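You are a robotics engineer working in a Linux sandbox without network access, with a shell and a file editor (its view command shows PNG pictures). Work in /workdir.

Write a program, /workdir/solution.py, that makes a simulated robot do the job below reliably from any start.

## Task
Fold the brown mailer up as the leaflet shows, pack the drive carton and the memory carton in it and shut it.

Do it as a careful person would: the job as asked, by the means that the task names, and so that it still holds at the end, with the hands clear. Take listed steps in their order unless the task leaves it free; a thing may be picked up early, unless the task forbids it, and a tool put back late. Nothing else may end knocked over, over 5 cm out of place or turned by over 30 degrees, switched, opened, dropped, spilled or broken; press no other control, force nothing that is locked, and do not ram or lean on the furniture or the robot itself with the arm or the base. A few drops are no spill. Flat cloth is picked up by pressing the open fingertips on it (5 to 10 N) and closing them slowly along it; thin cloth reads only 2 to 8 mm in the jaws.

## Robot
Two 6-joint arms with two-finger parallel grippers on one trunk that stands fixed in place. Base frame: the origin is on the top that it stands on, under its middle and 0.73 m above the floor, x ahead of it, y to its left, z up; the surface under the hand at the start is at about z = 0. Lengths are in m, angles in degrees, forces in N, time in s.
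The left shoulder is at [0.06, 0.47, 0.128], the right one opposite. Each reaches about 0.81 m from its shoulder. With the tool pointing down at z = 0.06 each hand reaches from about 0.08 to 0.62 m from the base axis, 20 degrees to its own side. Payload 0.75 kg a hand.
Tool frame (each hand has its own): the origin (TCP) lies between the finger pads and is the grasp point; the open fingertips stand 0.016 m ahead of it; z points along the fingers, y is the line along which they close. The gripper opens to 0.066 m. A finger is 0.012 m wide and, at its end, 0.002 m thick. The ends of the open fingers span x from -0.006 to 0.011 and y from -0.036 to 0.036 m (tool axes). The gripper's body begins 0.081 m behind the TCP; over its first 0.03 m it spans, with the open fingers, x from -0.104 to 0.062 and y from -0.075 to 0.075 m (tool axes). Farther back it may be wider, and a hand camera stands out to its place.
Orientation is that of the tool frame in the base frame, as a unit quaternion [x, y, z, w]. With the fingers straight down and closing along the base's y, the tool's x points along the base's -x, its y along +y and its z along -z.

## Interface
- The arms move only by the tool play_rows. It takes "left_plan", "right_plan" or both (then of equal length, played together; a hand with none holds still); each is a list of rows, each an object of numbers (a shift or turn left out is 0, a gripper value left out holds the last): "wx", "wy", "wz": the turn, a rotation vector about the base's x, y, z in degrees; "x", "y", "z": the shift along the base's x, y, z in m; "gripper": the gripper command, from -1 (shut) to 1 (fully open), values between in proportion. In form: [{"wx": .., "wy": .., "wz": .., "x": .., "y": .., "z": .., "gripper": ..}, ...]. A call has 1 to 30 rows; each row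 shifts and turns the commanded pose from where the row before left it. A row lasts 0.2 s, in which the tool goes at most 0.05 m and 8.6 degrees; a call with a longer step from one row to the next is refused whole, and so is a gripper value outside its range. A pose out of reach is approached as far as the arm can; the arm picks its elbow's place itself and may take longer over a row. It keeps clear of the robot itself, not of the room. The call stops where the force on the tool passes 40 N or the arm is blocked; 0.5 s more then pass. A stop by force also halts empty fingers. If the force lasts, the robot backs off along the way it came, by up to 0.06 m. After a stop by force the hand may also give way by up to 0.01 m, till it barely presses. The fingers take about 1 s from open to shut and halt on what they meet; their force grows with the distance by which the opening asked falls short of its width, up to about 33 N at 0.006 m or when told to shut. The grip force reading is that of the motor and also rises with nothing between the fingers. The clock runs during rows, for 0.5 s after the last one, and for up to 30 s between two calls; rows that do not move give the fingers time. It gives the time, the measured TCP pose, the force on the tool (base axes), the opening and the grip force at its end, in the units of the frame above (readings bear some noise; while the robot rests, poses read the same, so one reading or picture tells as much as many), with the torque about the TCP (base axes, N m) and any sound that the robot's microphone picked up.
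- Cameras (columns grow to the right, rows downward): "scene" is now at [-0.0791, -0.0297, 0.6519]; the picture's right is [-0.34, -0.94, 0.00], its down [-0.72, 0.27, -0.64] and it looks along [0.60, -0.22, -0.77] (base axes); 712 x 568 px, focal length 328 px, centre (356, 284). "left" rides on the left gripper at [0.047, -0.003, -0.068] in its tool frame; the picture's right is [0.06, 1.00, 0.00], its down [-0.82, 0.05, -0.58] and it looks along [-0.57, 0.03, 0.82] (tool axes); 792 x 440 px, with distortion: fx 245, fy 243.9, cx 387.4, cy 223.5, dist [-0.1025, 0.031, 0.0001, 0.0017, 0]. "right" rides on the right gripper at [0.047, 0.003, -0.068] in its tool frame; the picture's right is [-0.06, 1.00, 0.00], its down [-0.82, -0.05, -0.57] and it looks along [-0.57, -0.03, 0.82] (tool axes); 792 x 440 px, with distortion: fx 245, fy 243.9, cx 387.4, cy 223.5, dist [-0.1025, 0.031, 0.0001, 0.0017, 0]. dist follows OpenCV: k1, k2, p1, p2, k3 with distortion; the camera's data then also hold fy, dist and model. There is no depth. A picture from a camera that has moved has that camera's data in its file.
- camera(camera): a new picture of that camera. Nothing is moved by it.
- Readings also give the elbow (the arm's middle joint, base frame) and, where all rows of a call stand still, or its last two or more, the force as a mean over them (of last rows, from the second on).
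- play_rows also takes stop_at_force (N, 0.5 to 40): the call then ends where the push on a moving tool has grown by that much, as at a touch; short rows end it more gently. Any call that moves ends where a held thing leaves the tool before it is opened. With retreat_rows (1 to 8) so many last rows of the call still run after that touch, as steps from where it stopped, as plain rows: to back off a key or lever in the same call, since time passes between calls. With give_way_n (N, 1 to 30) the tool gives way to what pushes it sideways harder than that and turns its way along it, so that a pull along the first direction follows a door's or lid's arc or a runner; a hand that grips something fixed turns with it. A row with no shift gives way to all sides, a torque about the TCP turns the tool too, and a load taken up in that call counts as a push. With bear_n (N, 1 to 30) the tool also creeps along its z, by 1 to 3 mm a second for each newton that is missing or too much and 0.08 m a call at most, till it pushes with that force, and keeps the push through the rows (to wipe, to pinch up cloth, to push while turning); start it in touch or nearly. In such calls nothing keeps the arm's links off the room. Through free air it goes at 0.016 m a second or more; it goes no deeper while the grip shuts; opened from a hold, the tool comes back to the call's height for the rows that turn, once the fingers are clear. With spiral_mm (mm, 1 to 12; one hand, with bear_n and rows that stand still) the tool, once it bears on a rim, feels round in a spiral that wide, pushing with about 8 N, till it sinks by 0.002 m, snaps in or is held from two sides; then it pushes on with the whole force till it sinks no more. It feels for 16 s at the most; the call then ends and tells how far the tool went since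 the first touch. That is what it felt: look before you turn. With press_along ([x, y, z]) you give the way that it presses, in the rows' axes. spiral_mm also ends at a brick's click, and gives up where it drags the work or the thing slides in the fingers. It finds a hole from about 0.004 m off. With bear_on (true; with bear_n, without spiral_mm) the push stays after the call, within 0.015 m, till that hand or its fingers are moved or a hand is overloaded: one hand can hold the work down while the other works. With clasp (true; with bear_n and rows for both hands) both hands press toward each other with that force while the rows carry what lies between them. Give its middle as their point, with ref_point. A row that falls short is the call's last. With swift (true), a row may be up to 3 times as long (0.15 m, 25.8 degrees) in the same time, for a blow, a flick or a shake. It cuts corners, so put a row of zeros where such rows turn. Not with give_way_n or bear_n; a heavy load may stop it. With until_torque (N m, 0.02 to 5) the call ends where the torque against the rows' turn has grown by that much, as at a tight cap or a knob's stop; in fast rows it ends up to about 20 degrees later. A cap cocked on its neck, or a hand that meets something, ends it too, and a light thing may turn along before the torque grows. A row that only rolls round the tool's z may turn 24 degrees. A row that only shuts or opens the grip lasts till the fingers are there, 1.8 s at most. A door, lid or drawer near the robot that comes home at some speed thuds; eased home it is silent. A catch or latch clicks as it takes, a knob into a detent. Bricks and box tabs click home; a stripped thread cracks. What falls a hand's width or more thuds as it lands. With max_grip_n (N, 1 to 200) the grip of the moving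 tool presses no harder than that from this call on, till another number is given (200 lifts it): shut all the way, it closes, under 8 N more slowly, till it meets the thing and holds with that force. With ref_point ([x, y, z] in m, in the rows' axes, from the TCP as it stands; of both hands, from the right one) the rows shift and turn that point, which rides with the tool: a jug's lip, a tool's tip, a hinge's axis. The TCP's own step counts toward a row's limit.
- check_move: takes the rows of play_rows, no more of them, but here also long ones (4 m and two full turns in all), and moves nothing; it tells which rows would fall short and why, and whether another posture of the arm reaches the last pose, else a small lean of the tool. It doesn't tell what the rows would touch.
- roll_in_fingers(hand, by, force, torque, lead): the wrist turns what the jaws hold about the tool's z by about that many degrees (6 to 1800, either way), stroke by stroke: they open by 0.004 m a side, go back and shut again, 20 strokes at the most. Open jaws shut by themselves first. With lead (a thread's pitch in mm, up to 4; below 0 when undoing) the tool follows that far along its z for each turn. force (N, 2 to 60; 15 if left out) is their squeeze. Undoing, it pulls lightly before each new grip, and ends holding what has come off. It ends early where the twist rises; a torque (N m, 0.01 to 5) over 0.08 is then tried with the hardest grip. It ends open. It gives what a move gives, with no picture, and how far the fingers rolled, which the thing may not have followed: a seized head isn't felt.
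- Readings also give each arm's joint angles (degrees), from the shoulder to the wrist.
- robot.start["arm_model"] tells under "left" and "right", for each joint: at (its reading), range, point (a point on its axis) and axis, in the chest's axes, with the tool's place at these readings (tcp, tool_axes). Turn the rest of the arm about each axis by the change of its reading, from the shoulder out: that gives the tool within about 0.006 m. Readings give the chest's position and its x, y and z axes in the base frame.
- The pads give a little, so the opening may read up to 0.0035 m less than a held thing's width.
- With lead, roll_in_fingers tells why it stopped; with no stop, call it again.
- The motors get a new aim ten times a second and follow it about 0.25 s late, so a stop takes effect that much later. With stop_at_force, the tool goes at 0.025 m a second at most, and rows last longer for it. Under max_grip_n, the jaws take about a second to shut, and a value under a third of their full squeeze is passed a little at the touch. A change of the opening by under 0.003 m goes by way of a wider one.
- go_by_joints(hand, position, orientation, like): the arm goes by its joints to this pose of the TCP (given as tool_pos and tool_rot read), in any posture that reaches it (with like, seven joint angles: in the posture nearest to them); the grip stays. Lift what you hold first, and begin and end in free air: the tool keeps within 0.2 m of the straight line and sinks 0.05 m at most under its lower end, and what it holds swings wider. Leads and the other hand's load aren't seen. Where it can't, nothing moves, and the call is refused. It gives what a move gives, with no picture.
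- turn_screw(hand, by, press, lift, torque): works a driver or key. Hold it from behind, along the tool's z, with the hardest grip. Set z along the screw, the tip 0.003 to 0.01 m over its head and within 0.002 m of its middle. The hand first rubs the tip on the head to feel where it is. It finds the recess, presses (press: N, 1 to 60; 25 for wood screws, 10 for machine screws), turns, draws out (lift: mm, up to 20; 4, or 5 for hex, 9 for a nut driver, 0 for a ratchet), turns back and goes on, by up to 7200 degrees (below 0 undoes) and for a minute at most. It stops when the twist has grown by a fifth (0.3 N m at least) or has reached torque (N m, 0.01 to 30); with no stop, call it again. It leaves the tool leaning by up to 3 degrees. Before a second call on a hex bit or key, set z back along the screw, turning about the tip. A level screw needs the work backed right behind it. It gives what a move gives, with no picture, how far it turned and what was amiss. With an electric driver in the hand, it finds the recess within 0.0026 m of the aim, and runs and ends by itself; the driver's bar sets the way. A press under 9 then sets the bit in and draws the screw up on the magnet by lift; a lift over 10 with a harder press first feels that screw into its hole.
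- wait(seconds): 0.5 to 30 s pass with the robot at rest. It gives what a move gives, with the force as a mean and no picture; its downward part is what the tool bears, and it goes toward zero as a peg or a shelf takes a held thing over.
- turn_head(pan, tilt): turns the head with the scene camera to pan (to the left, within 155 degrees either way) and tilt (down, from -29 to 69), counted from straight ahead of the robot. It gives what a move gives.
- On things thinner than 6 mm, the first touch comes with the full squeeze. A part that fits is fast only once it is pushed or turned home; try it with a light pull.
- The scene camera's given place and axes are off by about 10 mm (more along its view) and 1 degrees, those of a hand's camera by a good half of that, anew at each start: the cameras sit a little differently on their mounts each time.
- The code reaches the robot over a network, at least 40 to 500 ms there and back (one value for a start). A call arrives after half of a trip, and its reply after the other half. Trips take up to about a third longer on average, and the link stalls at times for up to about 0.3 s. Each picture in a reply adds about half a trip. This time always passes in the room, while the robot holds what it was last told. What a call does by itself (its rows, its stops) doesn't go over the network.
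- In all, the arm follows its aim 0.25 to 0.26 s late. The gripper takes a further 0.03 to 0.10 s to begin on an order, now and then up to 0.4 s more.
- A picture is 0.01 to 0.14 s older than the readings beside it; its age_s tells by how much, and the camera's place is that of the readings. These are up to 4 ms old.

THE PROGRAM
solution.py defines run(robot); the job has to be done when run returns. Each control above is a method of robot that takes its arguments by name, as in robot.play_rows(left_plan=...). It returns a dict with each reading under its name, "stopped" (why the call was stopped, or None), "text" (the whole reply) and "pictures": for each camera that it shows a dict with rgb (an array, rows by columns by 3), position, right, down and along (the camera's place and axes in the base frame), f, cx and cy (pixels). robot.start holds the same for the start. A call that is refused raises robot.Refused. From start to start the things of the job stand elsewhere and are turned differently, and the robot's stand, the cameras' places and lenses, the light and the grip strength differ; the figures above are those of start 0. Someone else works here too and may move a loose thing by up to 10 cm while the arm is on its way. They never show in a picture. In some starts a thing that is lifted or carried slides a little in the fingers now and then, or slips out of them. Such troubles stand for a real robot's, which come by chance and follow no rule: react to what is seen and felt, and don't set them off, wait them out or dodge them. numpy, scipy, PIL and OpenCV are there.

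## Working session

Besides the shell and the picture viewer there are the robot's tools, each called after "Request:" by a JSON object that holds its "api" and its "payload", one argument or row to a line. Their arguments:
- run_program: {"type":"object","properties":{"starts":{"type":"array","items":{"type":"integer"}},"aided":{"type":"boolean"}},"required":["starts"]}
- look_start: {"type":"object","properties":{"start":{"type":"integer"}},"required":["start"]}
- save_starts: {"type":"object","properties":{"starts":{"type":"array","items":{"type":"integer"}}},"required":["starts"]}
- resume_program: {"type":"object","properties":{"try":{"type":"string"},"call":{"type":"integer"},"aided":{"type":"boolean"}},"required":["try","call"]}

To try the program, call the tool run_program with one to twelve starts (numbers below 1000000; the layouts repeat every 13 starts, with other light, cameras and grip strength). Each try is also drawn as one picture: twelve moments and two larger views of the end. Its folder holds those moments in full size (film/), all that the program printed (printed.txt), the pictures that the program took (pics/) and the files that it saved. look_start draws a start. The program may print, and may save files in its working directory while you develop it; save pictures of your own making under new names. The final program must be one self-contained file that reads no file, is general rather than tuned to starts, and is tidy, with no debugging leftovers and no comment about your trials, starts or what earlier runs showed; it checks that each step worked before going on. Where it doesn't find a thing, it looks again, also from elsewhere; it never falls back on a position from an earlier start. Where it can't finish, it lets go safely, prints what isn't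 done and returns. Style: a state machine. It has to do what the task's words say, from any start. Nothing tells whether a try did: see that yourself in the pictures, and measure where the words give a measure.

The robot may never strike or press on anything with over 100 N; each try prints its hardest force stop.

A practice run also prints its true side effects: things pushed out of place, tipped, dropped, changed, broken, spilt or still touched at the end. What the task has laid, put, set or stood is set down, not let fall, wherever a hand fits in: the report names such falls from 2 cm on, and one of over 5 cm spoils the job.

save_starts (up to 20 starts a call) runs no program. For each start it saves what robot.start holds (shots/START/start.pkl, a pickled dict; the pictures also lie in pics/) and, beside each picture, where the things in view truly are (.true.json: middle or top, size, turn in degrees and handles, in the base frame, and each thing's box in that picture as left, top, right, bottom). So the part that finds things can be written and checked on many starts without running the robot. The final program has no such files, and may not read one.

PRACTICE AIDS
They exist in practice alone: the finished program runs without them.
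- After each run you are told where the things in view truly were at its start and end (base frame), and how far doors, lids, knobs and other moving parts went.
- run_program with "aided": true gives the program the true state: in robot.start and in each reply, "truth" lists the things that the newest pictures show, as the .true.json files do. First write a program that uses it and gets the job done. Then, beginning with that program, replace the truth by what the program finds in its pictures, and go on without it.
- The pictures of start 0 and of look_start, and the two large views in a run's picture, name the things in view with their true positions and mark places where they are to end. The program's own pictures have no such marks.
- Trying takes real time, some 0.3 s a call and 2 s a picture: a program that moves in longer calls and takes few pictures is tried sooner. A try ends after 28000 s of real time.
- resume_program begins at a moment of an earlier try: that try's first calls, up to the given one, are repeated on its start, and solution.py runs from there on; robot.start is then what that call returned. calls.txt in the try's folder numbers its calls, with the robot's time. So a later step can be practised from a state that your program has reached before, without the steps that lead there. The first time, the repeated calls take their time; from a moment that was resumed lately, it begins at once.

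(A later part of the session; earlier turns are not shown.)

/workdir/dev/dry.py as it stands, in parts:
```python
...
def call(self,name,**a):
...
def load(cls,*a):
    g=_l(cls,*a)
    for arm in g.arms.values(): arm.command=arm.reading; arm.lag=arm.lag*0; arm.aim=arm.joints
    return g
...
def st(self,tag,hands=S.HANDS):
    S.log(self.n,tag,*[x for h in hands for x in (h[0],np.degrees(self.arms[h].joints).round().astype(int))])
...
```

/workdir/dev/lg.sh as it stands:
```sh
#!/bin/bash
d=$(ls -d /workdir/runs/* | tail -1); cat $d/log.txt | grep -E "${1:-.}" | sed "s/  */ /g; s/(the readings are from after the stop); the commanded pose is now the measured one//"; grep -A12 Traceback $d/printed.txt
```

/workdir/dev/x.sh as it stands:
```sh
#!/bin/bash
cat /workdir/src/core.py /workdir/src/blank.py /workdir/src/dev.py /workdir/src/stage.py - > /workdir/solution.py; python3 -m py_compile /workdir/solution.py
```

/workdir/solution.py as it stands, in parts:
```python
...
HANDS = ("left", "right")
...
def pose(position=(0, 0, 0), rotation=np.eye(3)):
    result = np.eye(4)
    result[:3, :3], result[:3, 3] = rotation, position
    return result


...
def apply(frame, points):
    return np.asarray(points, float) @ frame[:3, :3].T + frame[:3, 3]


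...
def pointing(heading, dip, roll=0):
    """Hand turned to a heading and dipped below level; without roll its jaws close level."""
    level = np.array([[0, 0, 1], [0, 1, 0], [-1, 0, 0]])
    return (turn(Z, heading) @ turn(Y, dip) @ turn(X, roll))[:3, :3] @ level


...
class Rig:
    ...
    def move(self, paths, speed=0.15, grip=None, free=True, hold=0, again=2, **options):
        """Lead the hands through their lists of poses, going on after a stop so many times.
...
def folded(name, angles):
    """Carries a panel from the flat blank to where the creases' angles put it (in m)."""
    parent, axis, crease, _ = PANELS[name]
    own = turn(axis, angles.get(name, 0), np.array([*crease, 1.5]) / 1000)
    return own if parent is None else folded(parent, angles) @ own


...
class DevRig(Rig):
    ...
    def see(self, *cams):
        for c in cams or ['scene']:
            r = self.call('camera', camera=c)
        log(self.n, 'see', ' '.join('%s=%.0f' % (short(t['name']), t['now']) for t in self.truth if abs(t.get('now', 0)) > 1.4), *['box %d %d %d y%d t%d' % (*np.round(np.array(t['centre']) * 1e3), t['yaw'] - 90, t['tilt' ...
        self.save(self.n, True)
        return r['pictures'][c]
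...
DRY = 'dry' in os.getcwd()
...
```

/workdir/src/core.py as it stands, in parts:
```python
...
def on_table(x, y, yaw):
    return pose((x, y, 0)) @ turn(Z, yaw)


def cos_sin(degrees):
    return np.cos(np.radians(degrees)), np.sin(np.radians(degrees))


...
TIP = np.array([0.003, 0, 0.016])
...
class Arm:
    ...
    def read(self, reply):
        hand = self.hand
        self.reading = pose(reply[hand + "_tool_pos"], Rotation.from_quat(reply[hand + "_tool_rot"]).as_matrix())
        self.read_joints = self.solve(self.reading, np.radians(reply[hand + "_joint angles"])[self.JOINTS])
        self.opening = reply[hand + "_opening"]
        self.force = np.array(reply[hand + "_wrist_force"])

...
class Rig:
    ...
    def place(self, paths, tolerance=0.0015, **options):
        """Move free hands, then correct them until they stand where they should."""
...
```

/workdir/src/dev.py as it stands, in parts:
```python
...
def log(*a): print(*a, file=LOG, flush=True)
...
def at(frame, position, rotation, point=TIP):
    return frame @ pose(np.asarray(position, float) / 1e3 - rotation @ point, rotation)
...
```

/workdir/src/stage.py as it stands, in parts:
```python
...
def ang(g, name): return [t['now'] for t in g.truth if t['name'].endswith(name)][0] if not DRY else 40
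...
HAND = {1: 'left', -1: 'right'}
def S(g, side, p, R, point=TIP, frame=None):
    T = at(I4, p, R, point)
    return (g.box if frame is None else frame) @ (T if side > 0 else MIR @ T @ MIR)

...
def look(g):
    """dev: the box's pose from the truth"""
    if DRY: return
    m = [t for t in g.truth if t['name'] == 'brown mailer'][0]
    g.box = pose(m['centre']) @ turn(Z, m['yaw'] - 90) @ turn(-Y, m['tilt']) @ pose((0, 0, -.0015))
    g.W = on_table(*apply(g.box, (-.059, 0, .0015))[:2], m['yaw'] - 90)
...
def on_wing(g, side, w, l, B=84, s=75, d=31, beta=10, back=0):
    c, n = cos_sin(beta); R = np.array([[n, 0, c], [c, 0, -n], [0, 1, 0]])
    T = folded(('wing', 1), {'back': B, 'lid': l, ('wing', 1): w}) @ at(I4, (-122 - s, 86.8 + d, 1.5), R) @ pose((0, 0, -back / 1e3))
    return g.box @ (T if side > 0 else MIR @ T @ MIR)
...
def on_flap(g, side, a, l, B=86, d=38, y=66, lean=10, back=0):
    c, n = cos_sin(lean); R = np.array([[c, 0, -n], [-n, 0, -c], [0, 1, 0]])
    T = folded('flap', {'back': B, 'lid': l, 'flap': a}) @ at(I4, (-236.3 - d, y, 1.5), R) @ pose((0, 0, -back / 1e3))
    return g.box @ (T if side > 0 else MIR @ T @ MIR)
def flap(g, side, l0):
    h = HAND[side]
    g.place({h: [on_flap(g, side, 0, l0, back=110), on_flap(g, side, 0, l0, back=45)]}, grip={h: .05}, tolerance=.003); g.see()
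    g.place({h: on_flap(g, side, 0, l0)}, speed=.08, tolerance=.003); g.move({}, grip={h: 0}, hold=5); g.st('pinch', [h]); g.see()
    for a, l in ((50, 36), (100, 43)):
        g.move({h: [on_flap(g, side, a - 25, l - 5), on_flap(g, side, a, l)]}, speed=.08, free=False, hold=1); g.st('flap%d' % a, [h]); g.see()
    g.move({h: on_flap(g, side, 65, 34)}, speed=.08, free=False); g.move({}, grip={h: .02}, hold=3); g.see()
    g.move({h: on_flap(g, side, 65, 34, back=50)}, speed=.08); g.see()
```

View /workdir/pics/a.png

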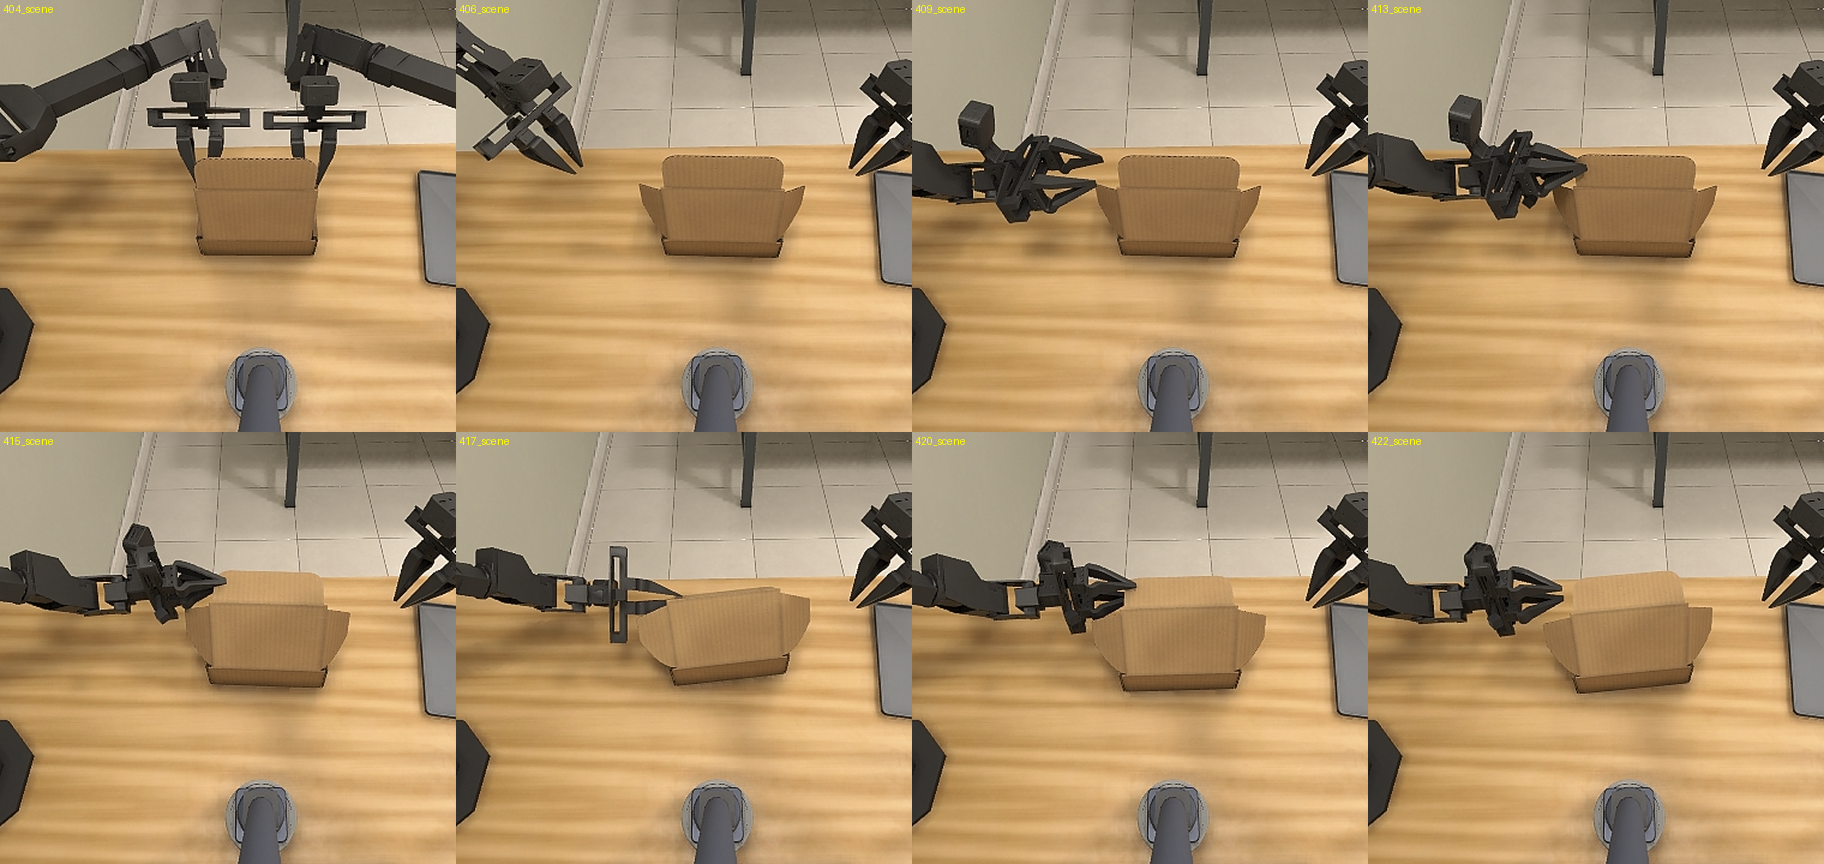

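```bash
cd /workdir && cat >> src/stage.py <<'E'
def on_lid(side, l, s, y, off=0, B=88): return apply(folded('lid', {'back': B, 'lid': l}), np.array([-122 - s, y, -off]) / 1e3) * 1e3
def by_flap(a, l, d=35, y=20, off=0, B=88): return apply(folded('flap', {'back': B, 'lid': l, 'flap': a}), np.array([-236.3 - d, y, -off]) / 1e3) * 1e3
E
dev/x.sh <<'E'
def run(robot):
    g=DevRig.load(robot,68,332)
    both = lambda rows: {HAND[s]: [on_wing(g, s, *r[:3], **(r[3] if len(r) > 3 else {})) for r in rows] for s in (1, -1)}
    g.move(both([(88,48,88)]),speed=.06,free=False,grip={h: .036 for h in HANDS}, hold=3); g.see()
    g.move(both([(88,48,88,dict(back=38))]),speed=.06); g.st('off'); g.see()
    g.move({HAND[s]:[pose((0,s*.07,0))@on_wing(g,s,88,48,88,back=38),S(g,s,(50,200,170),pointing(-120,50))] for s in (1,-1)}); g.see(); look(g)
    l0=30 if DRY else ang(g,'mailer lid'); flap(g,1,l0)
E
sed -i 's/g.move({}, grip={h: .02}, hold=3); g.see()$/g.move({}, grip={h: .04}, hold=3); g.see()/; s/on_flap(g, side, 65, 34/on_flap(g, side, 55, 34/' src/stage.py solution.py; python3 dev/dry.py
```

```text
ok
```

Request:
{"api": "resume_program", "payload": {
  "try": "runs/068_start8",
  "call": 332,
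  "aided": true
}}

```text
start 8: the program crashed; ended at 430 s after 6 calls; force stops 0; side effects: none; picture: runs/069_start8/film.png
truly, at the start (base frame, m): brown mailer middle [0.331, 0.002, 0.002], turned 82.0 degrees; drive carton middle [0.315, -0.391, 0.013], turned 81.0 degrees; brown mailer inside top [0.327, 0.003, 0.003], turned 82.0 degrees; memory carton middle [0.216, -0.375, 0.013], turned 81.0 degrees; order tray middle [0.266, -0.383, 0.006], turned 81.0 degrees; brown mailer right inner wall middle [0.357, 0.2, 0.002], turned to 0.0 degrees (shut 90.0, open 0.0); brown mailer left inner wall middle [0.304, -0.195, 0.002], turned to 0.0 degrees (shut 90.0, open 0.0); brown mailer left wall top middle [0.309, -0.161, 0.002], turned to 0.0 degrees (shut 90.0, open 0.0); brown mailer right wall top middle [0.353, 0.166, 0.002], turned to 0.0 degrees (shut 90.0, open 0.0); brown mailer left outer wall middle [0.313, -0.127, 0.002], turned to -0.0 degrees (shut 90.0, open 0.0); brown mailer right outer wall middle [0.348, 0.131, 0.002], turned to -0.0 degrees (shut 90.0, open 0.0); brown mailer left front ear middle [0.403, -0.13, 0.002], turned to -0.0 degrees (shut 90.0, open 0.0); brown mailer right front ear middle [0.435, 0.11, 0.002], turned to -0.0 degrees (shut 90.0, open 0.0); brown mailer right back ear middle [0.259, 0.134, 0.002], turned to 0.0 degrees (shut 90.0, open 0.0); brown mailer left back ear middle [0.226, -0.106, 0.002], turned to 0.0 degrees (shut 90.0, open 0.0)
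truly, at the end (base frame, m): brown mailer middle [0.232, 0.001, 0.002], turned 88.0 degrees; drive carton middle [0.231, 0.031, 0.012], turned -2.0 degrees; brown mailer inside top [0.228, 0.001, 0.003], turned 88.0 degrees; memory carton middle [0.23, -0.034, 0.012], turned -2.0 degrees; brown mailer right lid wing middle [0.216, 0.093, 0.11], turned to 79.0 degrees (shut 90.0, open 0.0); brown mailer left lid wing middle [0.209, -0.09, 0.109], turned to 79.9 degrees (shut 90.0, open 0.0); brown mailer right wall top middle [0.235, 0.096, 0.065], turned to 80.0 degrees (shut 90.0, open 0.0); brown mailer left wall top middle [0.228, -0.095, 0.065], turned to 79.2 degrees (shut 90.0, open 0.0); brown mailer left front ear middle [0.264, -0.096, 0.035], turned to 89.5 degrees (shut 90.0, open 0.0); brown mailer right front ear middle [0.272, 0.094, 0.035], turned to 89.5 degrees (shut 90.0, open 0.0); brown mailer right outer wall middle [0.236, 0.099, 0.033], turned to 89.6 degrees (shut 90.0, open 0.0); brown mailer left outer wall middle [0.228, -0.098, 0.033], turned to 89.6 degrees (shut 90.0, open 0.0); brown mailer right inner wall middle [0.235, 0.092, 0.035], turned to 99.2 degrees (shut 90.0, open 0.0); brown mailer left inner wall middle [0.228, -0.091, 0.035], turned to 100.1 degrees (shut 90.0, open 0.0); brown mailer left back ear middle [0.193, -0.093, 0.033], turned to 89.5 degrees (shut 90.0, open 0.0); brown mailer tuck flap middle [0.223, 0.001, 0.197], turned to -0.9 degrees (shut 90.0, open 0.0)
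truly, parts that move: brown mailer right inner wall turns from 90 (shut) to 0 (open) degrees: 0 at the start, 0 to 99.2 on the way, 99.2 at the end; brown mailer left inner wall turns from 90 (shut) to 0 (open) degrees: 0 at the start, 0 to 100.1 on the way, 100.1 at the end; brown mailer left wall top turns from 90 (shut) to 0 (open) degrees: 0 at the start, 0 to 79.2 on the way, 79.2 at the end; brown mailer right wall top turns from 90 (shut) to 0 (open) degrees: 0 at the start, 0 to 80 on the way, 80 at the end; brown mailer left outer wall turns from 90 (shut) to 0 (open) degrees: -0 at the start, -0 to 89.6 on the way, 89.6 at the end; brown mailer right outer wall turns from 90 (shut) to 0 (open) degrees: -0 at the start, -0 to 89.6 on the way, 89.6 at the end; brown mailer left front ear turns from 90 (shut) to 0 (open) degrees: -0 at the start, -0 to 89.5 on the way, 89.5 at the end; brown mailer right front ear turns from 90 (shut) to 0 (open) degrees: -0 at the start, -0 to 89.5 on the way, 89.5 at the end
Traceback (most recent call last):
  File "solution.py", line 530, in run
    l0=30 if DRY else ang(g,'mailer lid'); flap(g,1,l0)
                      ~~~^^^^^^^^^^^^^^^^
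  File "solution.py", line 375, in ang
    def ang(g, name): return [t['now'] for t in g.truth if t['name'].endswith(name)][0] if not DRY else 40
                             ~~~~~~~~~~~~~~~~~~~~~~~~~~~~~~~~~~~~~~~~~~~~~~~~~~~~~~~^^^
IndexError: list index out of range
```

```bash
cd /workdir && dev/lg.sh | sed -E 's/[lr]\.(S|in|top|fe|be)=[0-9]+ //g'; python3 dev/m.py - 4 1.1 s-8~:140,150,520,420
```

```text
334 see r.lid wing=80 l.lid wing=79 box 232 1 2 y-2 t0
335 off L [ 46.4 87.1 120.5] e [ 0.7 -1. 5. ] F [-11 10 0] o35.6 R [ 47.7 -84. 123. ] e [2. 4.1 7.5] F [-21 -19 -2] o36.0
336 see l.lid wing=79 r.lid wing=80 Lid=26 box 232 1 2 y-2 t0
338 see l.lid wing=79 r.lid wing=80 box 232 1 2 y-2 t0
Traceback (most recent call last):
  File "solution.py", line 530, in run
    l0=30 if DRY else ang(g,'mailer lid'); flap(g,1,l0)
                      ~~~^^^^^^^^^^^^^^^^
  File "solution.py", line 375, in ang
    def ang(g, name): return [t['now'] for t in g.truth if t['name'].endswith(name)][0] if not DRY else 40
                             ~~~~~~~~~~~~~~~~~~~~~~~~~~~~~~~~~~~~~~~~~~~~~~~~~~~~~~~^^^
IndexError: list index out of range
(1672, 297)
```

View /workdir/pics/a.png

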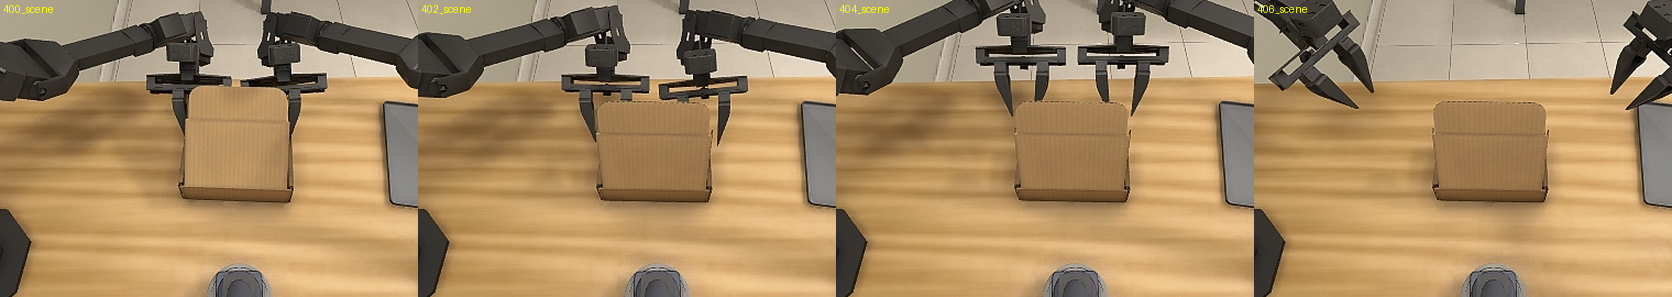

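```bash
cd /workdir && cat >> src/stage.py <<'E'
def shut(g, l0, a0=50):
    R1, R2 = pointing(-55, 55), pointing(-125, 25)
    def rows(table): return {'right': [S(g, -1, on_lid(-1, l, 80, 30, o1), R1) for l, a, d, o1, o2 in table], 'left': [S(g, 1, by_flap(a, l, d, 30, o2), R2) for l, a, d, o1, o2 in table]}
    g.place(rows([(l0, a0, 35, 60, 60), (l0, a0, 35, 15, 15)]), grip={h: 0 for h in HANDS}, tolerance=.003); g.see()
    g.move(rows([(42, 70, 35, 3, 2), (50, 95, 35, 1, 2), (52, 118, 35, 0, 2)]), speed=.05, hold=1); g.st('tuck'); g.see()
    g.move(rows([(62, 116, 32, 0, 2), (72, 110, 18, 0, 2)]), speed=.04, free=False, hold=1); g.st('in'); g.see()
    g.move({'left': S(g, 1, (110, 90, 120), R2)}, speed=.1); g.see()
    g.move({'right': [S(g, -1, on_lid(-1, l, s, 30, o), R1) for l, s, o in ((80, 85, 0), (90, 95, -10))]}, speed=.04, free=False, hold=3); g.st('press'); g.see()
    g.move({'right': S(g, -1, (20, 60, 130), R1)}, speed=.08, free=False); g.call('wait', seconds=3); g.see('left', 'scene')
E
dev/x.sh <<'E'
def run(robot):
    g=DevRig.load(robot,69,338); look(g)
    flap(g,1,26); g.move({'left':S(g,1,(100,150,200),pointing(-110,20))}); g.see(); look(g); shut(g,27)
E
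python3 dev/dry.py v
```

```text
341 pinch l [  50    4  142  141   72 -137]
342 flap50 l [ 47   8 140 142  65 -79]
343 flap100 l [ 45  11 139 134  60 -20]
349 tuck l [  41   26   99   72   72 -121] r [ 74   5 110 -21  34  34]
350 in l [  40   29   97   72   72 -123] r [ 72   8 111 -21  29  33]
352 press l [  29   29   91   65   83 -120] r [ 69  12 113 -22  23  32]
```

Request:
{"api": "resume_program", "payload": {
  "try": "runs/069_start8",
  "call": 338,
  "aided": true
}}

```text
start 8: the program ran to its end; ended at 477 s after 32 calls; force stops 0; side effects: none; picture: runs/070_start8/film.png
truly, at the start (base frame, m): brown mailer middle [0.331, 0.002, 0.002], turned 82.0 degrees; drive carton middle [0.315, -0.391, 0.013], turned 81.0 degrees; brown mailer inside top [0.327, 0.003, 0.003], turned 82.0 degrees; memory carton middle [0.216, -0.375, 0.013], turned 81.0 degrees; order tray middle [0.266, -0.383, 0.006], turned 81.0 degrees; brown mailer right inner wall middle [0.357, 0.2, 0.002], turned to 0.0 degrees (shut 90.0, open 0.0); brown mailer left inner wall middle [0.304, -0.195, 0.002], turned to 0.0 degrees (shut 90.0, open 0.0); brown mailer left wall top middle [0.309, -0.161, 0.002], turned to 0.0 degrees (shut 90.0, open 0.0); brown mailer right wall top middle [0.353, 0.166, 0.002], turned to 0.0 degrees (shut 90.0, open 0.0); brown mailer left outer wall middle [0.313, -0.127, 0.002], turned to -0.0 degrees (shut 90.0, open 0.0); brown mailer right outer wall middle [0.348, 0.131, 0.002], turned to -0.0 degrees (shut 90.0, open 0.0); brown mailer left front ear middle [0.403, -0.13, 0.002], turned to -0.0 degrees (shut 90.0, open 0.0); brown mailer right front ear middle [0.435, 0.11, 0.002], turned to -0.0 degrees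 (shut 90.0, open 0.0); brown mailer right back ear middle [0.259, 0.134, 0.002], turned to 0.0 degrees (shut 90.0, open 0.0); brown mailer left back ear middle [0.226, -0.106, 0.002], turned to 0.0 degrees (shut 90.0, open 0.0)
truly, at the end (base frame, m): brown mailer middle [0.304, 0.022, 0.002], turned 108.0 degrees; drive carton middle [0.293, 0.052, 0.012], turned 18.0 degrees; memory carton middle [0.316, -0.013, 0.012], turned 18.0 degrees; brown mailer lid middle [0.267, 0.01, 0.117], turned to 27.8 degrees (shut 90.0, open 0.0); brown mailer left lid wing middle [0.316, -0.07, 0.108], turned to 80.6 degrees (shut 90.0, open 0.0); brown mailer right lid wing middle [0.259, 0.103, 0.108], turned to 79.6 degrees (shut 90.0, open 0.0); brown mailer tuck flap middle [0.315, 0.026, 0.178], turned to 47.2 degrees (shut 90.0, open 0.0); brown mailer right wall top middle [0.274, 0.112, 0.065], turned to 89.5 degrees (shut 90.0, open 0.0); brown mailer right front ear middle [0.308, 0.124, 0.034], turned to 89.5 degrees (shut 90.0, open 0.0); brown mailer front wall middle [0.363, 0.042, 0.033], turned to 84.1 degrees (shut 90.0, open 0.0); brown mailer right inner wall middle [0.275, 0.109, 0.034], turned to 89.9 degrees (shut 90.0, open 0.0); brown mailer right outer wall middle [0.273, 0.116, 0.033], turned to 89.5 degrees (shut 90.0, open 0.0); brown mailer back wall middle [0.247, 0.003, 0.033], turned to 86.7 degrees (shut 90.0, open 0.0); brown mailer left wall top middle [0.334, -0.068, 0.065], turned to 87.6 degrees (shut 90.0, open 0.0); brown mailer left back ear middle [0.301, -0.079, 0.033], turned to 89.5 degrees (shut 90.0, open 0.0); brown mailer left inner wall middle [0.333, -0.065, 0.034], turned to 91.8 degrees (shut 90.0, open 0.0)
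truly, parts that move: brown mailer right inner wall turns from 90 (shut) to 0 (open) degrees: 0 at the start, 0 to 99.2 on the way, 89.9 at the end; brown mailer left inner wall turns from 90 (shut) to 0 (open) degrees: 0 at the start, 0 to 100.1 on the way, 91.8 at the end; brown mailer left wall top turns from 90 (shut) to 0 (open) degrees: 0 at the start, 0 to 87.6 on the way, 87.6 at the end; brown mailer right wall top turns from 90 (shut) to 0 (open) degrees: 0 at the start, 0 to 89.6 on the way, 89.5 at the end; brown mailer left outer wall turns from 90 (shut) to 0 (open) degrees: -0 at the start, -0 to 89.6 on the way, 89.5 at the end; brown mailer right outer wall turns from 90 (shut) to 0 (open) degrees: -0 at the start, -0 to 89.6 on the way, 89.5 at the end; brown mailer left front ear turns from 90 (shut) to 0 (open) degrees: -0 at the start, -0 to 89.5 on the way, 89.5 at the end; brown mailer right front ear turns from 90 (shut) to 0 (open) degrees: -0 at the start, -0 to 89.5 on the way, 89.5 at the end
```

```bash
cd /workdir && dev/lg.sh | sed -E 's/[lr]\.(S|in|top|fe|be)=[0-9]+ //g'; python3 dev/m.py - 4 1.1 s-12~:140,150,520,420
```

```text
341 see l.lid wing=79 Lid=26 r.lid wing=80 box 232 1 2 y-2 t0
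343 pinch L [ -5. 63. 204.6] e [ 1.4 -3. -1. ] F [-4 3 0] o2.1
344 see l.lid wing=79 Lid=26 r.lid wing=80 box 234 0 2 y-2 t0
345 flap50 L [ 32.7 63.5 175.3] e [-2.1 -2.5 8.7] F [-9 4 8] o2.1
346 see l.lid wing=81 Flap=53 Lid=30 r.lid wing=83 B=87 box 235 1 4 y-2 t3
347 flap100 L [ 35.3 67.9 124.6] e [1.8 1.9 0.1] F [-6 5 4] o2.5
348 see l.lid wing=88 Flap=91 Lid=47 B=87 r.lid wing=88 box 223 4 5 y0 t4
351 see l.lid wing=82 Flap=47 Lid=31 r.lid wing=83 B=87 box 222 8 2 y-3 t0
353 see l.lid wing=79 Flap=47 Lid=27 r.lid wing=80 box 222 9 2 y-2 t0
355 see r.lid wing=80 l.lid wing=79 Flap=47 box 222 9 2 y-2 t0
358 see Flap=47 Lid=27 r.lid wing=80 l.lid wing=79 B=87 box 222 9 2 y-2 t0
359 tuck L [ 34.2 32. 101.5] e [-2.9 2. -2.9] F [ 7 -4 0] o0.0 R [ -5.5 -30.9 114.2] e [-4.6 -0.9 -2.9] F [-3 2 8] o0.0
360 see Lid=29 l.lid wing=80 r.lid wing=81 Flap=48 B=87 box 254 7 2 y10 t0
361 in L [47.4 31. 86.2] e [-2.3 1. 0.7] F [-12 7 2] o0.0 R [ 9. -32.1 90.9] e [-4.4 -2.1 -2.3] F [-1 3 9] o0.0
362 see Lid=29 l.lid wing=80 r.lid wing=81 B=87 Flap=47 box 277 13 2 y14 t0
364 see Lid=29 r.lid wing=81 B=87 Flap=47 l.lid wing=80 box 277 13 2 y14 t0
365 press L [111.7 88.9 117.2] e [ 1.7 -1.1 -2.8] F [-6 2 -3] o0.0 R [ 28.6 -33.6 60.9] e [-5.4 -3.6 1.7] F [-2 3 12] o0.0
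366 see B=87 Lid=28 r.lid wing=81 l.lid wing=80 Flap=47 box 304 22 2 y18 t0
370 see Lid=28 r.lid wing=81 l.lid wing=80 Flap=47 F=84 B=87 box 304 22 2 y18 t0
(1672, 891)
```

View /workdir/pics/a.png

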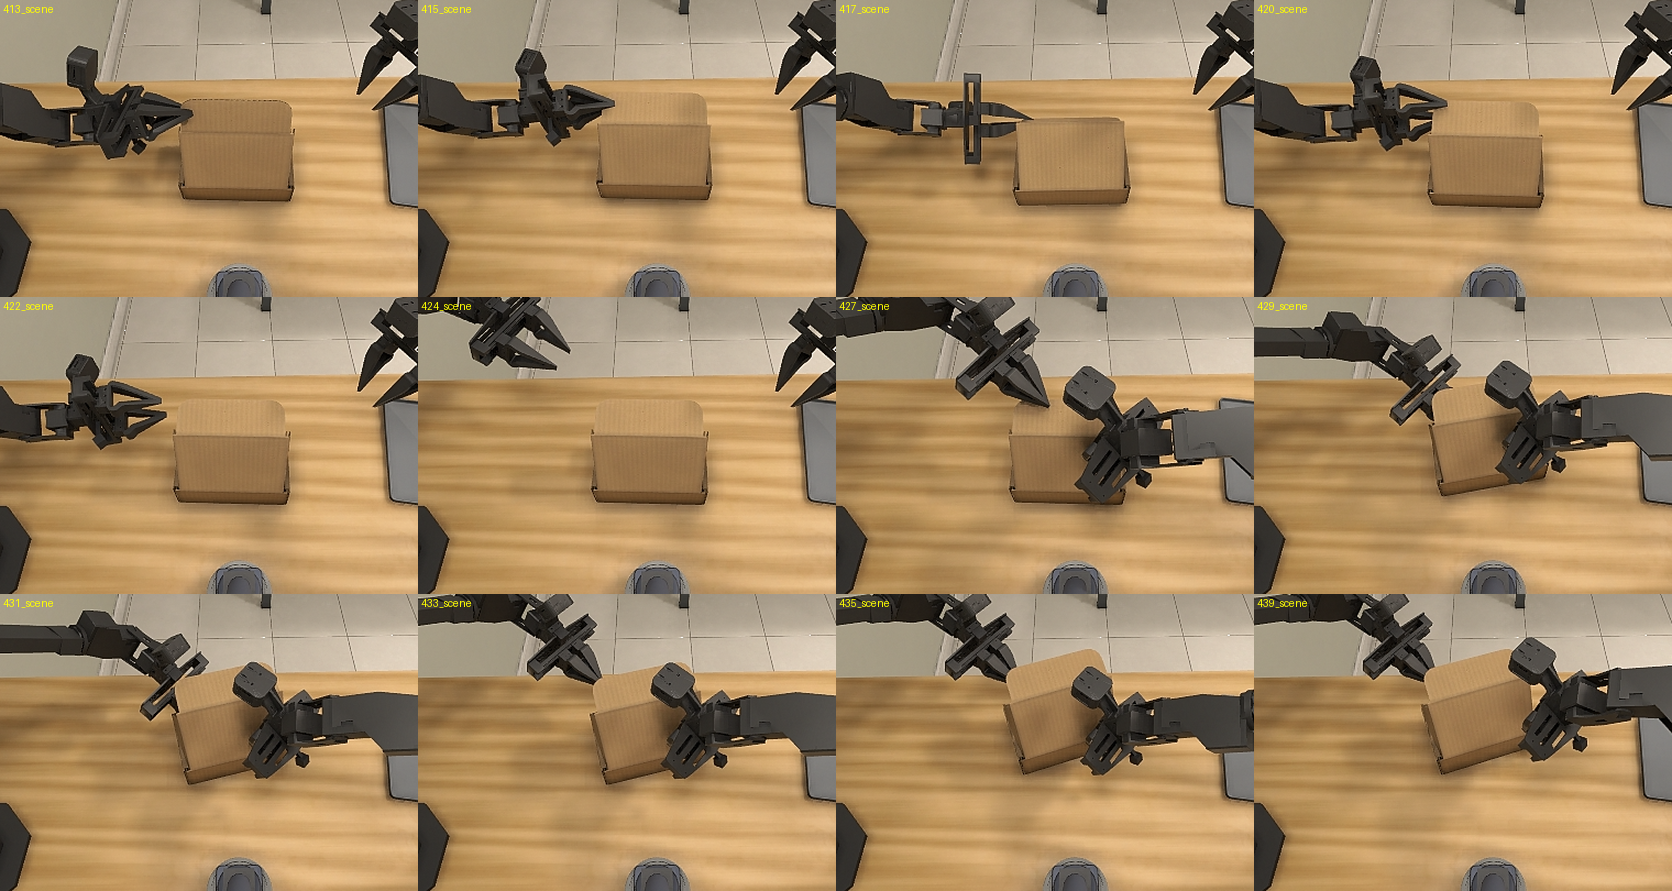

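```bash
cd /workdir
python3 - <<'E'
s=open('/workdir/src/stage.py').read()
s=s[:s.index('def shut(')]+'''def astride(g, tip, slope, opening, skew=40):
    """left hand, its front finger's tip at tip; the other finger behind and above it"""
    c, s = cos_sin(slope); y = np.array([c, 0, -s]); z = np.array([-s, 0, -c]) * cos_sin(skew)[0] - Y * cos_sin(skew)[1]
    return at(g.box, tip, np.c_[np.cross(y, z), y, z], TIP + [0, opening / 2e3, 0])
def shut(g, l0, a0=47):
    R1 = pointing(-30, 38); op = 42
    def row(l, a, d, off=1, over=0):
        P = by_flap(a, l, d, 0, off); lid = np.linalg.inv(folded('lid', {'back': 88, 'lid': l}))
        slope = 25
        if l > 45:
            es = np.arange(0, 45.); h = [-apply(lid, (P + op * np.array([-cos_sin(e)[0], 0, cos_sin(e)[1]])) / 1e3)[2] * 1e3 for e in es]; slope = np.interp(1 + over, h, es)
        if DRY: log('slope', slope, P)
        return astride(g, P, slope, op)
    g.place({'left': [row(l0, a0, 35, 60), row(l0, a0, 35, 15)], 'right': [S(g, -1, (-90, 40, 90), R1), S(g, -1, (-72, 0, 28), R1)]}, grip={'left': op / 1e3, 'right': 0}, tolerance=.003); g.see()
    g.move({'left': [row(38, 70, 35), row(48, 95, 35, over=5)], 'right': S(g, -1, (-63, 0, 28), R1)}, speed=.05, hold=1); g.st('fold'); g.see()
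    g.move({'left': [row(52, 116, 35)]}, speed=.04, hold=1, free=False); g.st('tuck'); g.see()
    g.move({'left': [row(62, 115, 30), row(72, 110, 20)]}, speed=.04, free=False, hold=1); g.st('in'); g.see()
    def back(l, s, off, slope, op): return astride(g, on_lid(1, l, s, 0, off) + op * np.array([cos_sin(slope)[0], 0, -cos_sin(slope)[1]]), slope, op)
    g.move({'left': [back(74, 80, 0, 5, 60), back(82, 85, 0, -5, 60), back(90, 90, -10, -15, 60)]}, grip={'left': [.06] * 3}, speed=.04, free=False, hold=3); g.st('press'); g.see()
    g.move({'left': back(90, 90, 70, 0, 60), 'right': S(g, -1, (-90, 100, 90), R1)}, speed=.08, free=False); g.call('wait', seconds=3); g.see('left', 'scene')
'''
open('/workdir/src/stage.py','w').write(s)
E
dev/x.sh <<'E'
def run(robot):
    g=DevRig.load(robot,70,348); h='left'; side=1; g.box=pose((.05,0,0))@g.box
    g.move({h: on_flap(g, side, 55, 34)}, speed=.08, free=False); g.move({}, grip={h: .04}, hold=3); g.see()
    g.move({h: on_flap(g, side, 55, 34, back=50)}, speed=.08); g.move({'left':S(g,1,(20,150,220),pointing(-110,40))}); g.see(); look(g)
    if DRY: g.box=on_table(.27,0,0)
    shut(g,27)
E
python3 dev/dry.py v
```

```text
slope 25 [  1.4   0.  237.4]
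slope 25 [ 15.3   0.  194.6]
353 WARN right pitch 10
slope 25 [ 40.3   0.  149.7]
slope 44.0 [ 45.    0.  118.2]
354 fold l [ 43  31  79  59  76 -49] r [ 90  24 112 -78  44 120]
slope 16.578718868606554 [ 37.3   0.  104.6]
355 tuck l [ 51  20  94  47  52 -59] r [ 90  24 112 -78  44 120]
slope 17.058405106437245 [42.9  0.  91.9]
slope 11.827672625865716 [48.7  0.  83.6]
356 in l [ 51  21  96  47  46 -64] r [ 90  24 112 -78  44 120]
357 press l [ 56  19 105  36  19 -70] r [ 90  24 112 -78  44 120]
```

```bash
cd /workdir && sed -i 's/if l > 45:/if l > 50:/; s/back(82, 85, 0, -5, 60), back(90, 90, -10, -15, 60)/back(82, 85, 0, 3, 60), back(90, 90, -10, 0, 60)/' src/stage.py solution.py; python3 dev/dry.py
```

```text
353 WARN right pitch 10
```

Request:
{"api": "resume_program", "payload": {
  "try": "runs/070_start8",
  "call": 348,
  "aided": true
}}

```text
start 8: the program ran to its end; ended at 484 s after 24 calls; force stops 1, the hardest at 44 N; side effects: none; picture: runs/071_start8/film.png
truly, at the start (base frame, m): brown mailer middle [0.331, 0.002, 0.002], turned 82.0 degrees; drive carton middle [0.315, -0.391, 0.013], turned 81.0 degrees; brown mailer inside top [0.327, 0.003, 0.003], turned 82.0 degrees; memory carton middle [0.216, -0.375, 0.013], turned 81.0 degrees; order tray middle [0.266, -0.383, 0.006], turned 81.0 degrees; brown mailer right inner wall middle [0.357, 0.2, 0.002], turned to 0.0 degrees (shut 90.0, open 0.0); brown mailer left inner wall middle [0.304, -0.195, 0.002], turned to 0.0 degrees (shut 90.0, open 0.0); brown mailer left wall top middle [0.309, -0.161, 0.002], turned to 0.0 degrees (shut 90.0, open 0.0); brown mailer right wall top middle [0.353, 0.166, 0.002], turned to 0.0 degrees (shut 90.0, open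 0.0); brown mailer left outer wall middle [0.313, -0.127, 0.002], turned to -0.0 degrees (shut 90.0, open 0.0); brown mailer right outer wall middle [0.348, 0.131, 0.002], turned to -0.0 degrees (shut 90.0, open 0.0); brown mailer left front ear middle [0.403, -0.13, 0.002], turned to -0.0 degrees (shut 90.0, open 0.0); brown mailer right front ear middle [0.435, 0.11, 0.002], turned to -0.0 degrees (shut 90.0, open 0.0); brown mailer right back ear middle [0.259, 0.134, 0.002], turned to 0.0 degrees (shut 90.0, open 0.0); brown mailer left back ear middle [0.226, -0.106, 0.002], turned to 0.0 degrees (shut 90.0, open 0.0)
truly, at the end (base frame, m): brown mailer middle [0.249, 0.0, 0.002], turned 108.0 degrees; drive carton middle [0.238, 0.028, 0.012], turned 18.0 degrees; brown mailer inside top [0.246, -0.002, 0.003], turned 108.0 degrees; memory carton middle [0.26, -0.035, 0.012], turned 18.0 degrees; brown mailer tuck flap middle [0.249, -0.001, 0.172], turned to 76.7 degrees (shut 90.0, open 0.0); brown mailer lid middle [0.206, -0.015, 0.119], turned to 20.7 degrees (shut 90.0, open 0.0); brown mailer left lid wing middle [0.254, -0.107, 0.115], turned to 48.9 degrees (shut 90.0, open 0.0); brown mailer back wall middle [0.192, -0.019, 0.033], turned to 86.7 degrees (shut 90.0, open 0.0); brown mailer front wall middle [0.308, 0.019, 0.033], turned to 85.1 degrees (shut 90.0, open 0.0); brown mailer left wall top middle [0.279, -0.091, 0.064], turned to 94.9 degrees (shut 90.0, open 0.0); brown mailer left inner wall middle [0.278, -0.087, 0.033], turned to 84.4 degrees (shut 90.0, open 0.0); brown mailer left outer wall middle [0.28, -0.094, 0.033], turned to 89.5 degrees (shut 90.0, open 0.0); brown mailer left front ear middle [0.313, -0.08, 0.034], turned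 to 89.5 degrees (shut 90.0, open 0.0); brown mailer right lid wing middle [0.191, 0.088, 0.115], turned to 49.2 degrees (shut 90.0, open 0.0); brown mailer right wall top middle [0.22, 0.09, 0.064], turned to 94.1 degrees (shut 90.0, open 0.0); brown mailer right outer wall middle [0.219, 0.093, 0.033], turned to 89.5 degrees (shut 90.0, open 0.0)
truly, parts that move: brown mailer right inner wall turns from 90 (shut) to 0 (open) degrees: 0 at the start, 0 to 99.2 on the way, 85.3 at the end; brown mailer left inner wall turns from 90 (shut) to 0 (open) degrees: 0 at the start, 0 to 100.1 on the way, 84.4 at the end; brown mailer left wall top turns from 90 (shut) to 0 (open) degrees: 0 at the start, 0 to 94.9 on the way, 94.9 at the end; brown mailer right wall top turns from 90 (shut) to 0 (open) degrees: 0 at the start, 0 to 95 on the way, 94.1 at the end; brown mailer left outer wall turns from 90 (shut) to 0 (open) degrees: -0 at the start, -0 to 89.6 on the way, 89.5 at the end; brown mailer right outer wall turns from 90 (shut) to 0 (open) degrees: -0 at the start, -0 to 89.6 on the way, 89.5 at the end; brown mailer left front ear turns from 90 (shut) to 0 (open) degrees: -0 at the start, -0 to 89.5 on the way, 89.5 at the end; brown mailer right front ear turns from 90 (shut) to 0 (open) degrees: -0 at the start, -0 to 89.5 on the way, 89.5 at the end
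```

```bash
cd /workdir && dev/lg.sh | sed -E 's/[lr]\.(S|in|top|fe|be)=[0-9]+ //g'; python3 dev/m.py - 4 1.1 s-7~:140,150,520,420 l-1:200,0,580,270
```

```text
351 see Flap=45 l.lid wing=83 Lid=32 F=84 r.lid wing=84 B=87 box 264 7 2 y-3 t0
354 see l.lid wing=79 r.lid wing=80 Flap=47 Lid=27 box 265 8 2 y-2 t0
359 see B=87 Flap=47 Lid=27 r.lid wing=80 l.lid wing=79 F=84 box 265 8 2 y-2 t0
360 fold L [ 28.5 0.4 131.1] e [2.6 0.4 4. ] F [ 4 -1 7] o41.6 R [-64.7 1.4 27.3] e [-1.7 1.4 -0.7] F [-3 -1 -3] o0.0
361 see B=87 Flap=121 Lid=22 F=84 l.lid wing=52 r.lid wing=52 box 266 9 2 y-2 t0
362 tuck L [ 19.5 0. 111.3] e [2.4 0. 0.7] F [ 13 -10 2] o41.7 R [-64.5 1.5 27.5] e [-1.5 1.6 -0.5] F [-2 0 -2] o0.0
363 see B=87 Flap=142 Lid=23 F=84 l.lid wing=52 r.lid wing=51 box 266 9 2 y-2 t0
364 in L [ 32.4 -0.9 100.5] e [ 4.3 -0.9 12.7] F [13 -7 10] o41.4 R [-64.4 1.5 27.6] e [-1.4 1.6 -0.4] F [-3 2 -2] o0.0
365 see B=87 Flap=135 Lid=24 F=84 l.lid wing=52 r.lid wing=51 box 266 9 2 y-2 t0
366 !! stopped in row 9 (left hand): the force on the tool passed its limit at 44 N  []
367 press L [58.7 0.6 64.7] e [-0.3 0.6 5.6] F [4 1 6] o59.8 R [-65.4 2. 28. ] e [-2.4 2. -0. ] F [-1 2 0] o0.0
368 see B=87 F=85 Lid=26 Flap=142 box 267 5 6 y1 t4
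372 see Flap=77 Lid=21 r.lid wing=49 B=87 F=85 l.lid wing=49 box 249 0 2 y18 t0
(1672, 594)
```

View /workdir/pics/a.png

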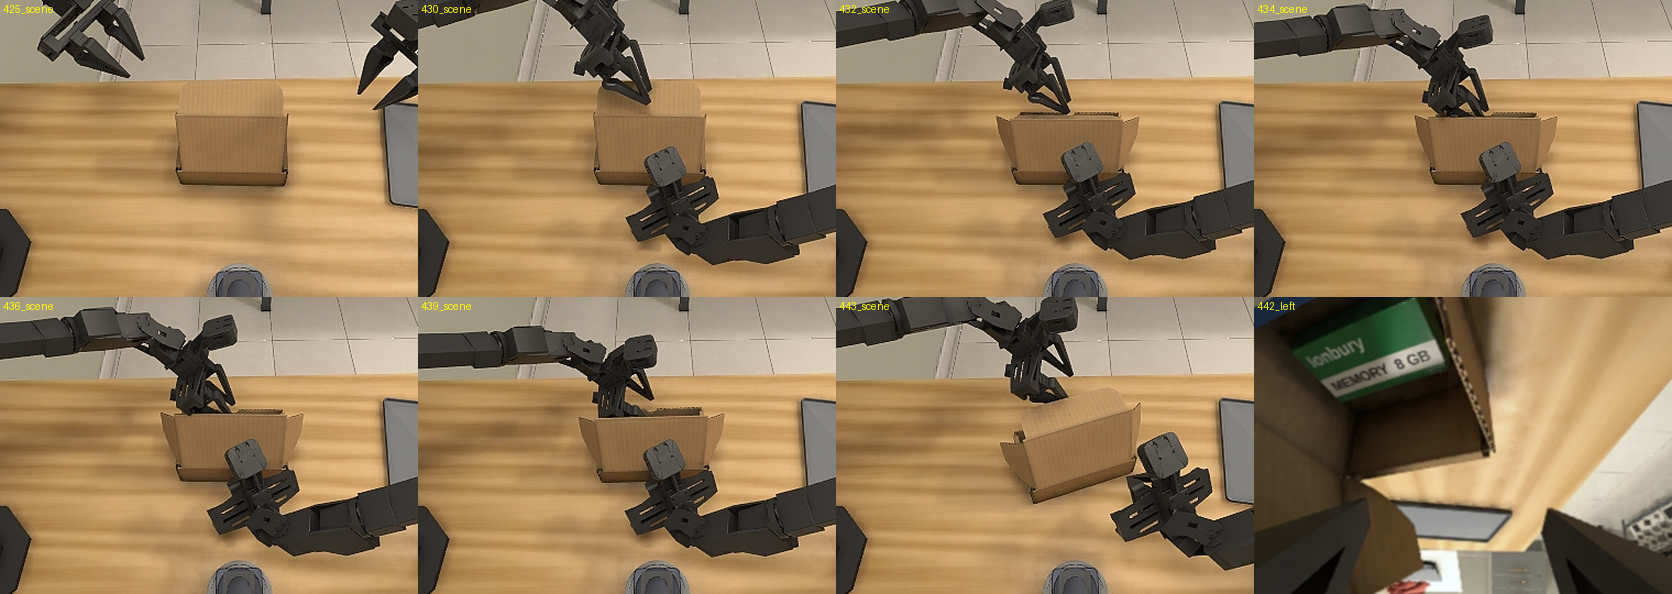

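```bash
cd /workdir
python3 - <<'E'
s=open('/workdir/src/stage.py').read()
s=s[:s.index('def astride(')]+'''def off_wing(g, side, l):
    h = HAND[side]; T0 = g.arms[h].goal; g.move({}, grip={h: .036}, hold=3); T1 = T0 @ pose((0, 0, -.038))
    g.move({h: T1}, speed=.06, free=False); g.move({h: pose(side * .07 * g.box[:3, 1]) @ T1}); g.see()
def shut(g, l=56):
    h = 'left'; k = dict(B=87, y=69, lean=15); off_wing(g, 1, l)
    g.place({h: [S(g, 1, (70, 190, 160), pointing(-130, 30)), on_flap(g, 1, 0, l, back=80, **k), on_flap(g, 1, 0, l, back=40, **k)]}, grip={h: .05}, tolerance=.003); g.see()
    g.place({h: on_flap(g, 1, 0, l, **k)}, speed=.08, tolerance=.003); g.move({}, grip={h: 0}, hold=5); g.st('pinch'); g.see()
    off_wing(g, -1, l); R1, R2 = pointing(-70, 55), pointing(-130, 42)
    lid = lambda l, s, o: S(g, -1, on_lid(-1, l, s, 0, o, 87), R1)
    g.place({'right': [S(g, -1, (60, 170, 190), pointing(-120, 55)), lid(l, 45, 70), lid(l, 45, 12)]}, grip={'right': 0}); g.place({'right': lid(l - 3, 45, 1)}, speed=.04); g.st('on lid'); g.see()
    g.move({h: [on_flap(g, 1, a, l - 3, **k) for a in (20, 40, 60, 75, 88)]}, speed=.08, free=False, hold=1); g.st('flap', [h]); g.see()
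    g.move({h: [on_flap(g, 1, a, l - 3, **k) for a in (65, 48)]}, speed=.08, free=False); g.move({}, grip={h: .04}, hold=3); g.see()
    g.move({h: on_flap(g, 1, 48, l - 3, back=45, **k)}, speed=.08); g.see()
    tip = lambda a, l, d, o: S(g, 1, by_flap(a, l, d, 0, o, 87), R2)
    g.place({h: [S(g, 1, (70, 110, 190), pointing(-110, 30)), tip(47, l - 3, 38, 40), tip(47, l - 3, 38, 12)]}, grip={h: 0}, tolerance=.003); g.see()
    for a in (80, 115):
        g.move({h: [tip(a - 17, l - 3, 38, 1), tip(a, l - 3, 38, 1)]}, speed=.05, hold=1, free=False); g.st('tuck'); g.see()
    g.move({h: [tip(115, 63, 32, 1), tip(110, 73, 20, 1)], 'right': [lid(63, 45, -1), lid(73, 45, -2)]}, speed=.03, free=False, hold=2); g.st('in'); g.see()
    g.place({h: [tip(110, 73, 20, 25), S(g, 1, (60, 30, 135), R2), S(g, 1, (35, 30, 110), pointing(-110, 55))]}, tolerance=.004); g.see()
    g.move({h: S(g, 1, (38, 30, 56), pointing(-110, 55))}, speed=.04, hold=3); g.st('press'); g.see()
    g.move({h: S(g, 1, (20, 100, 150), pointing(-110, 55)), 'right': S(g, -1, (-20, 130, 150), R1)}, speed=.08, free=False); g.call('wait', seconds=3); g.see('left', 'scene')
'''
open('/workdir/src/stage.py','w').write(s)
E
dev/x.sh <<'E'
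def run(robot):
    g=DevRig.load(robot,68,332); look(g); shut(g)
E
python3 dev/dry.py v
```

```text
333 WARN gap 19 L.rail/R.rail row 0/3
334 WARN left limit [  43.   53.   48.   48.  123. -127.] gap 18 L.rail/R.rail row 2/4
338 pinch l [  45   17  138  145   78 -112] r [  46   48   62   44  118 -129]
340 WARN right limit [  44.   53.   49.   46.  125. -121.]
343 on lid l [  45   17  138  145   78 -112] r [ 75   9 109  -7  27  11]
344 flap l [ 45  12 138 136  56 -22]
349 tuck l [  47   29   80   50   73 -101] r [ 75   9 109  -7  27  11]
350 WARN gap 14 L.d405/R.d405 row 3/5
350 tuck l [  48   28   85   52   70 -103] r [ 75   9 109  -7  27  11]
351 WARN gap 14 L.d405/R.d405 row 2/7
351 in l [  47   31   84   52   69 -105] r [ 73  11 110  -6  25   8]
352 WARN gap 3 L.d405/R.d405 row 6/8
353 WARN gap 3 L.d405/R.d405 row 6/10
353 press l [ 52  20 102  42  47 -85] r [ 73  11 110  -6  25   8]
354 WARN gap 3 L.d405/R.d405 row 0/10
```

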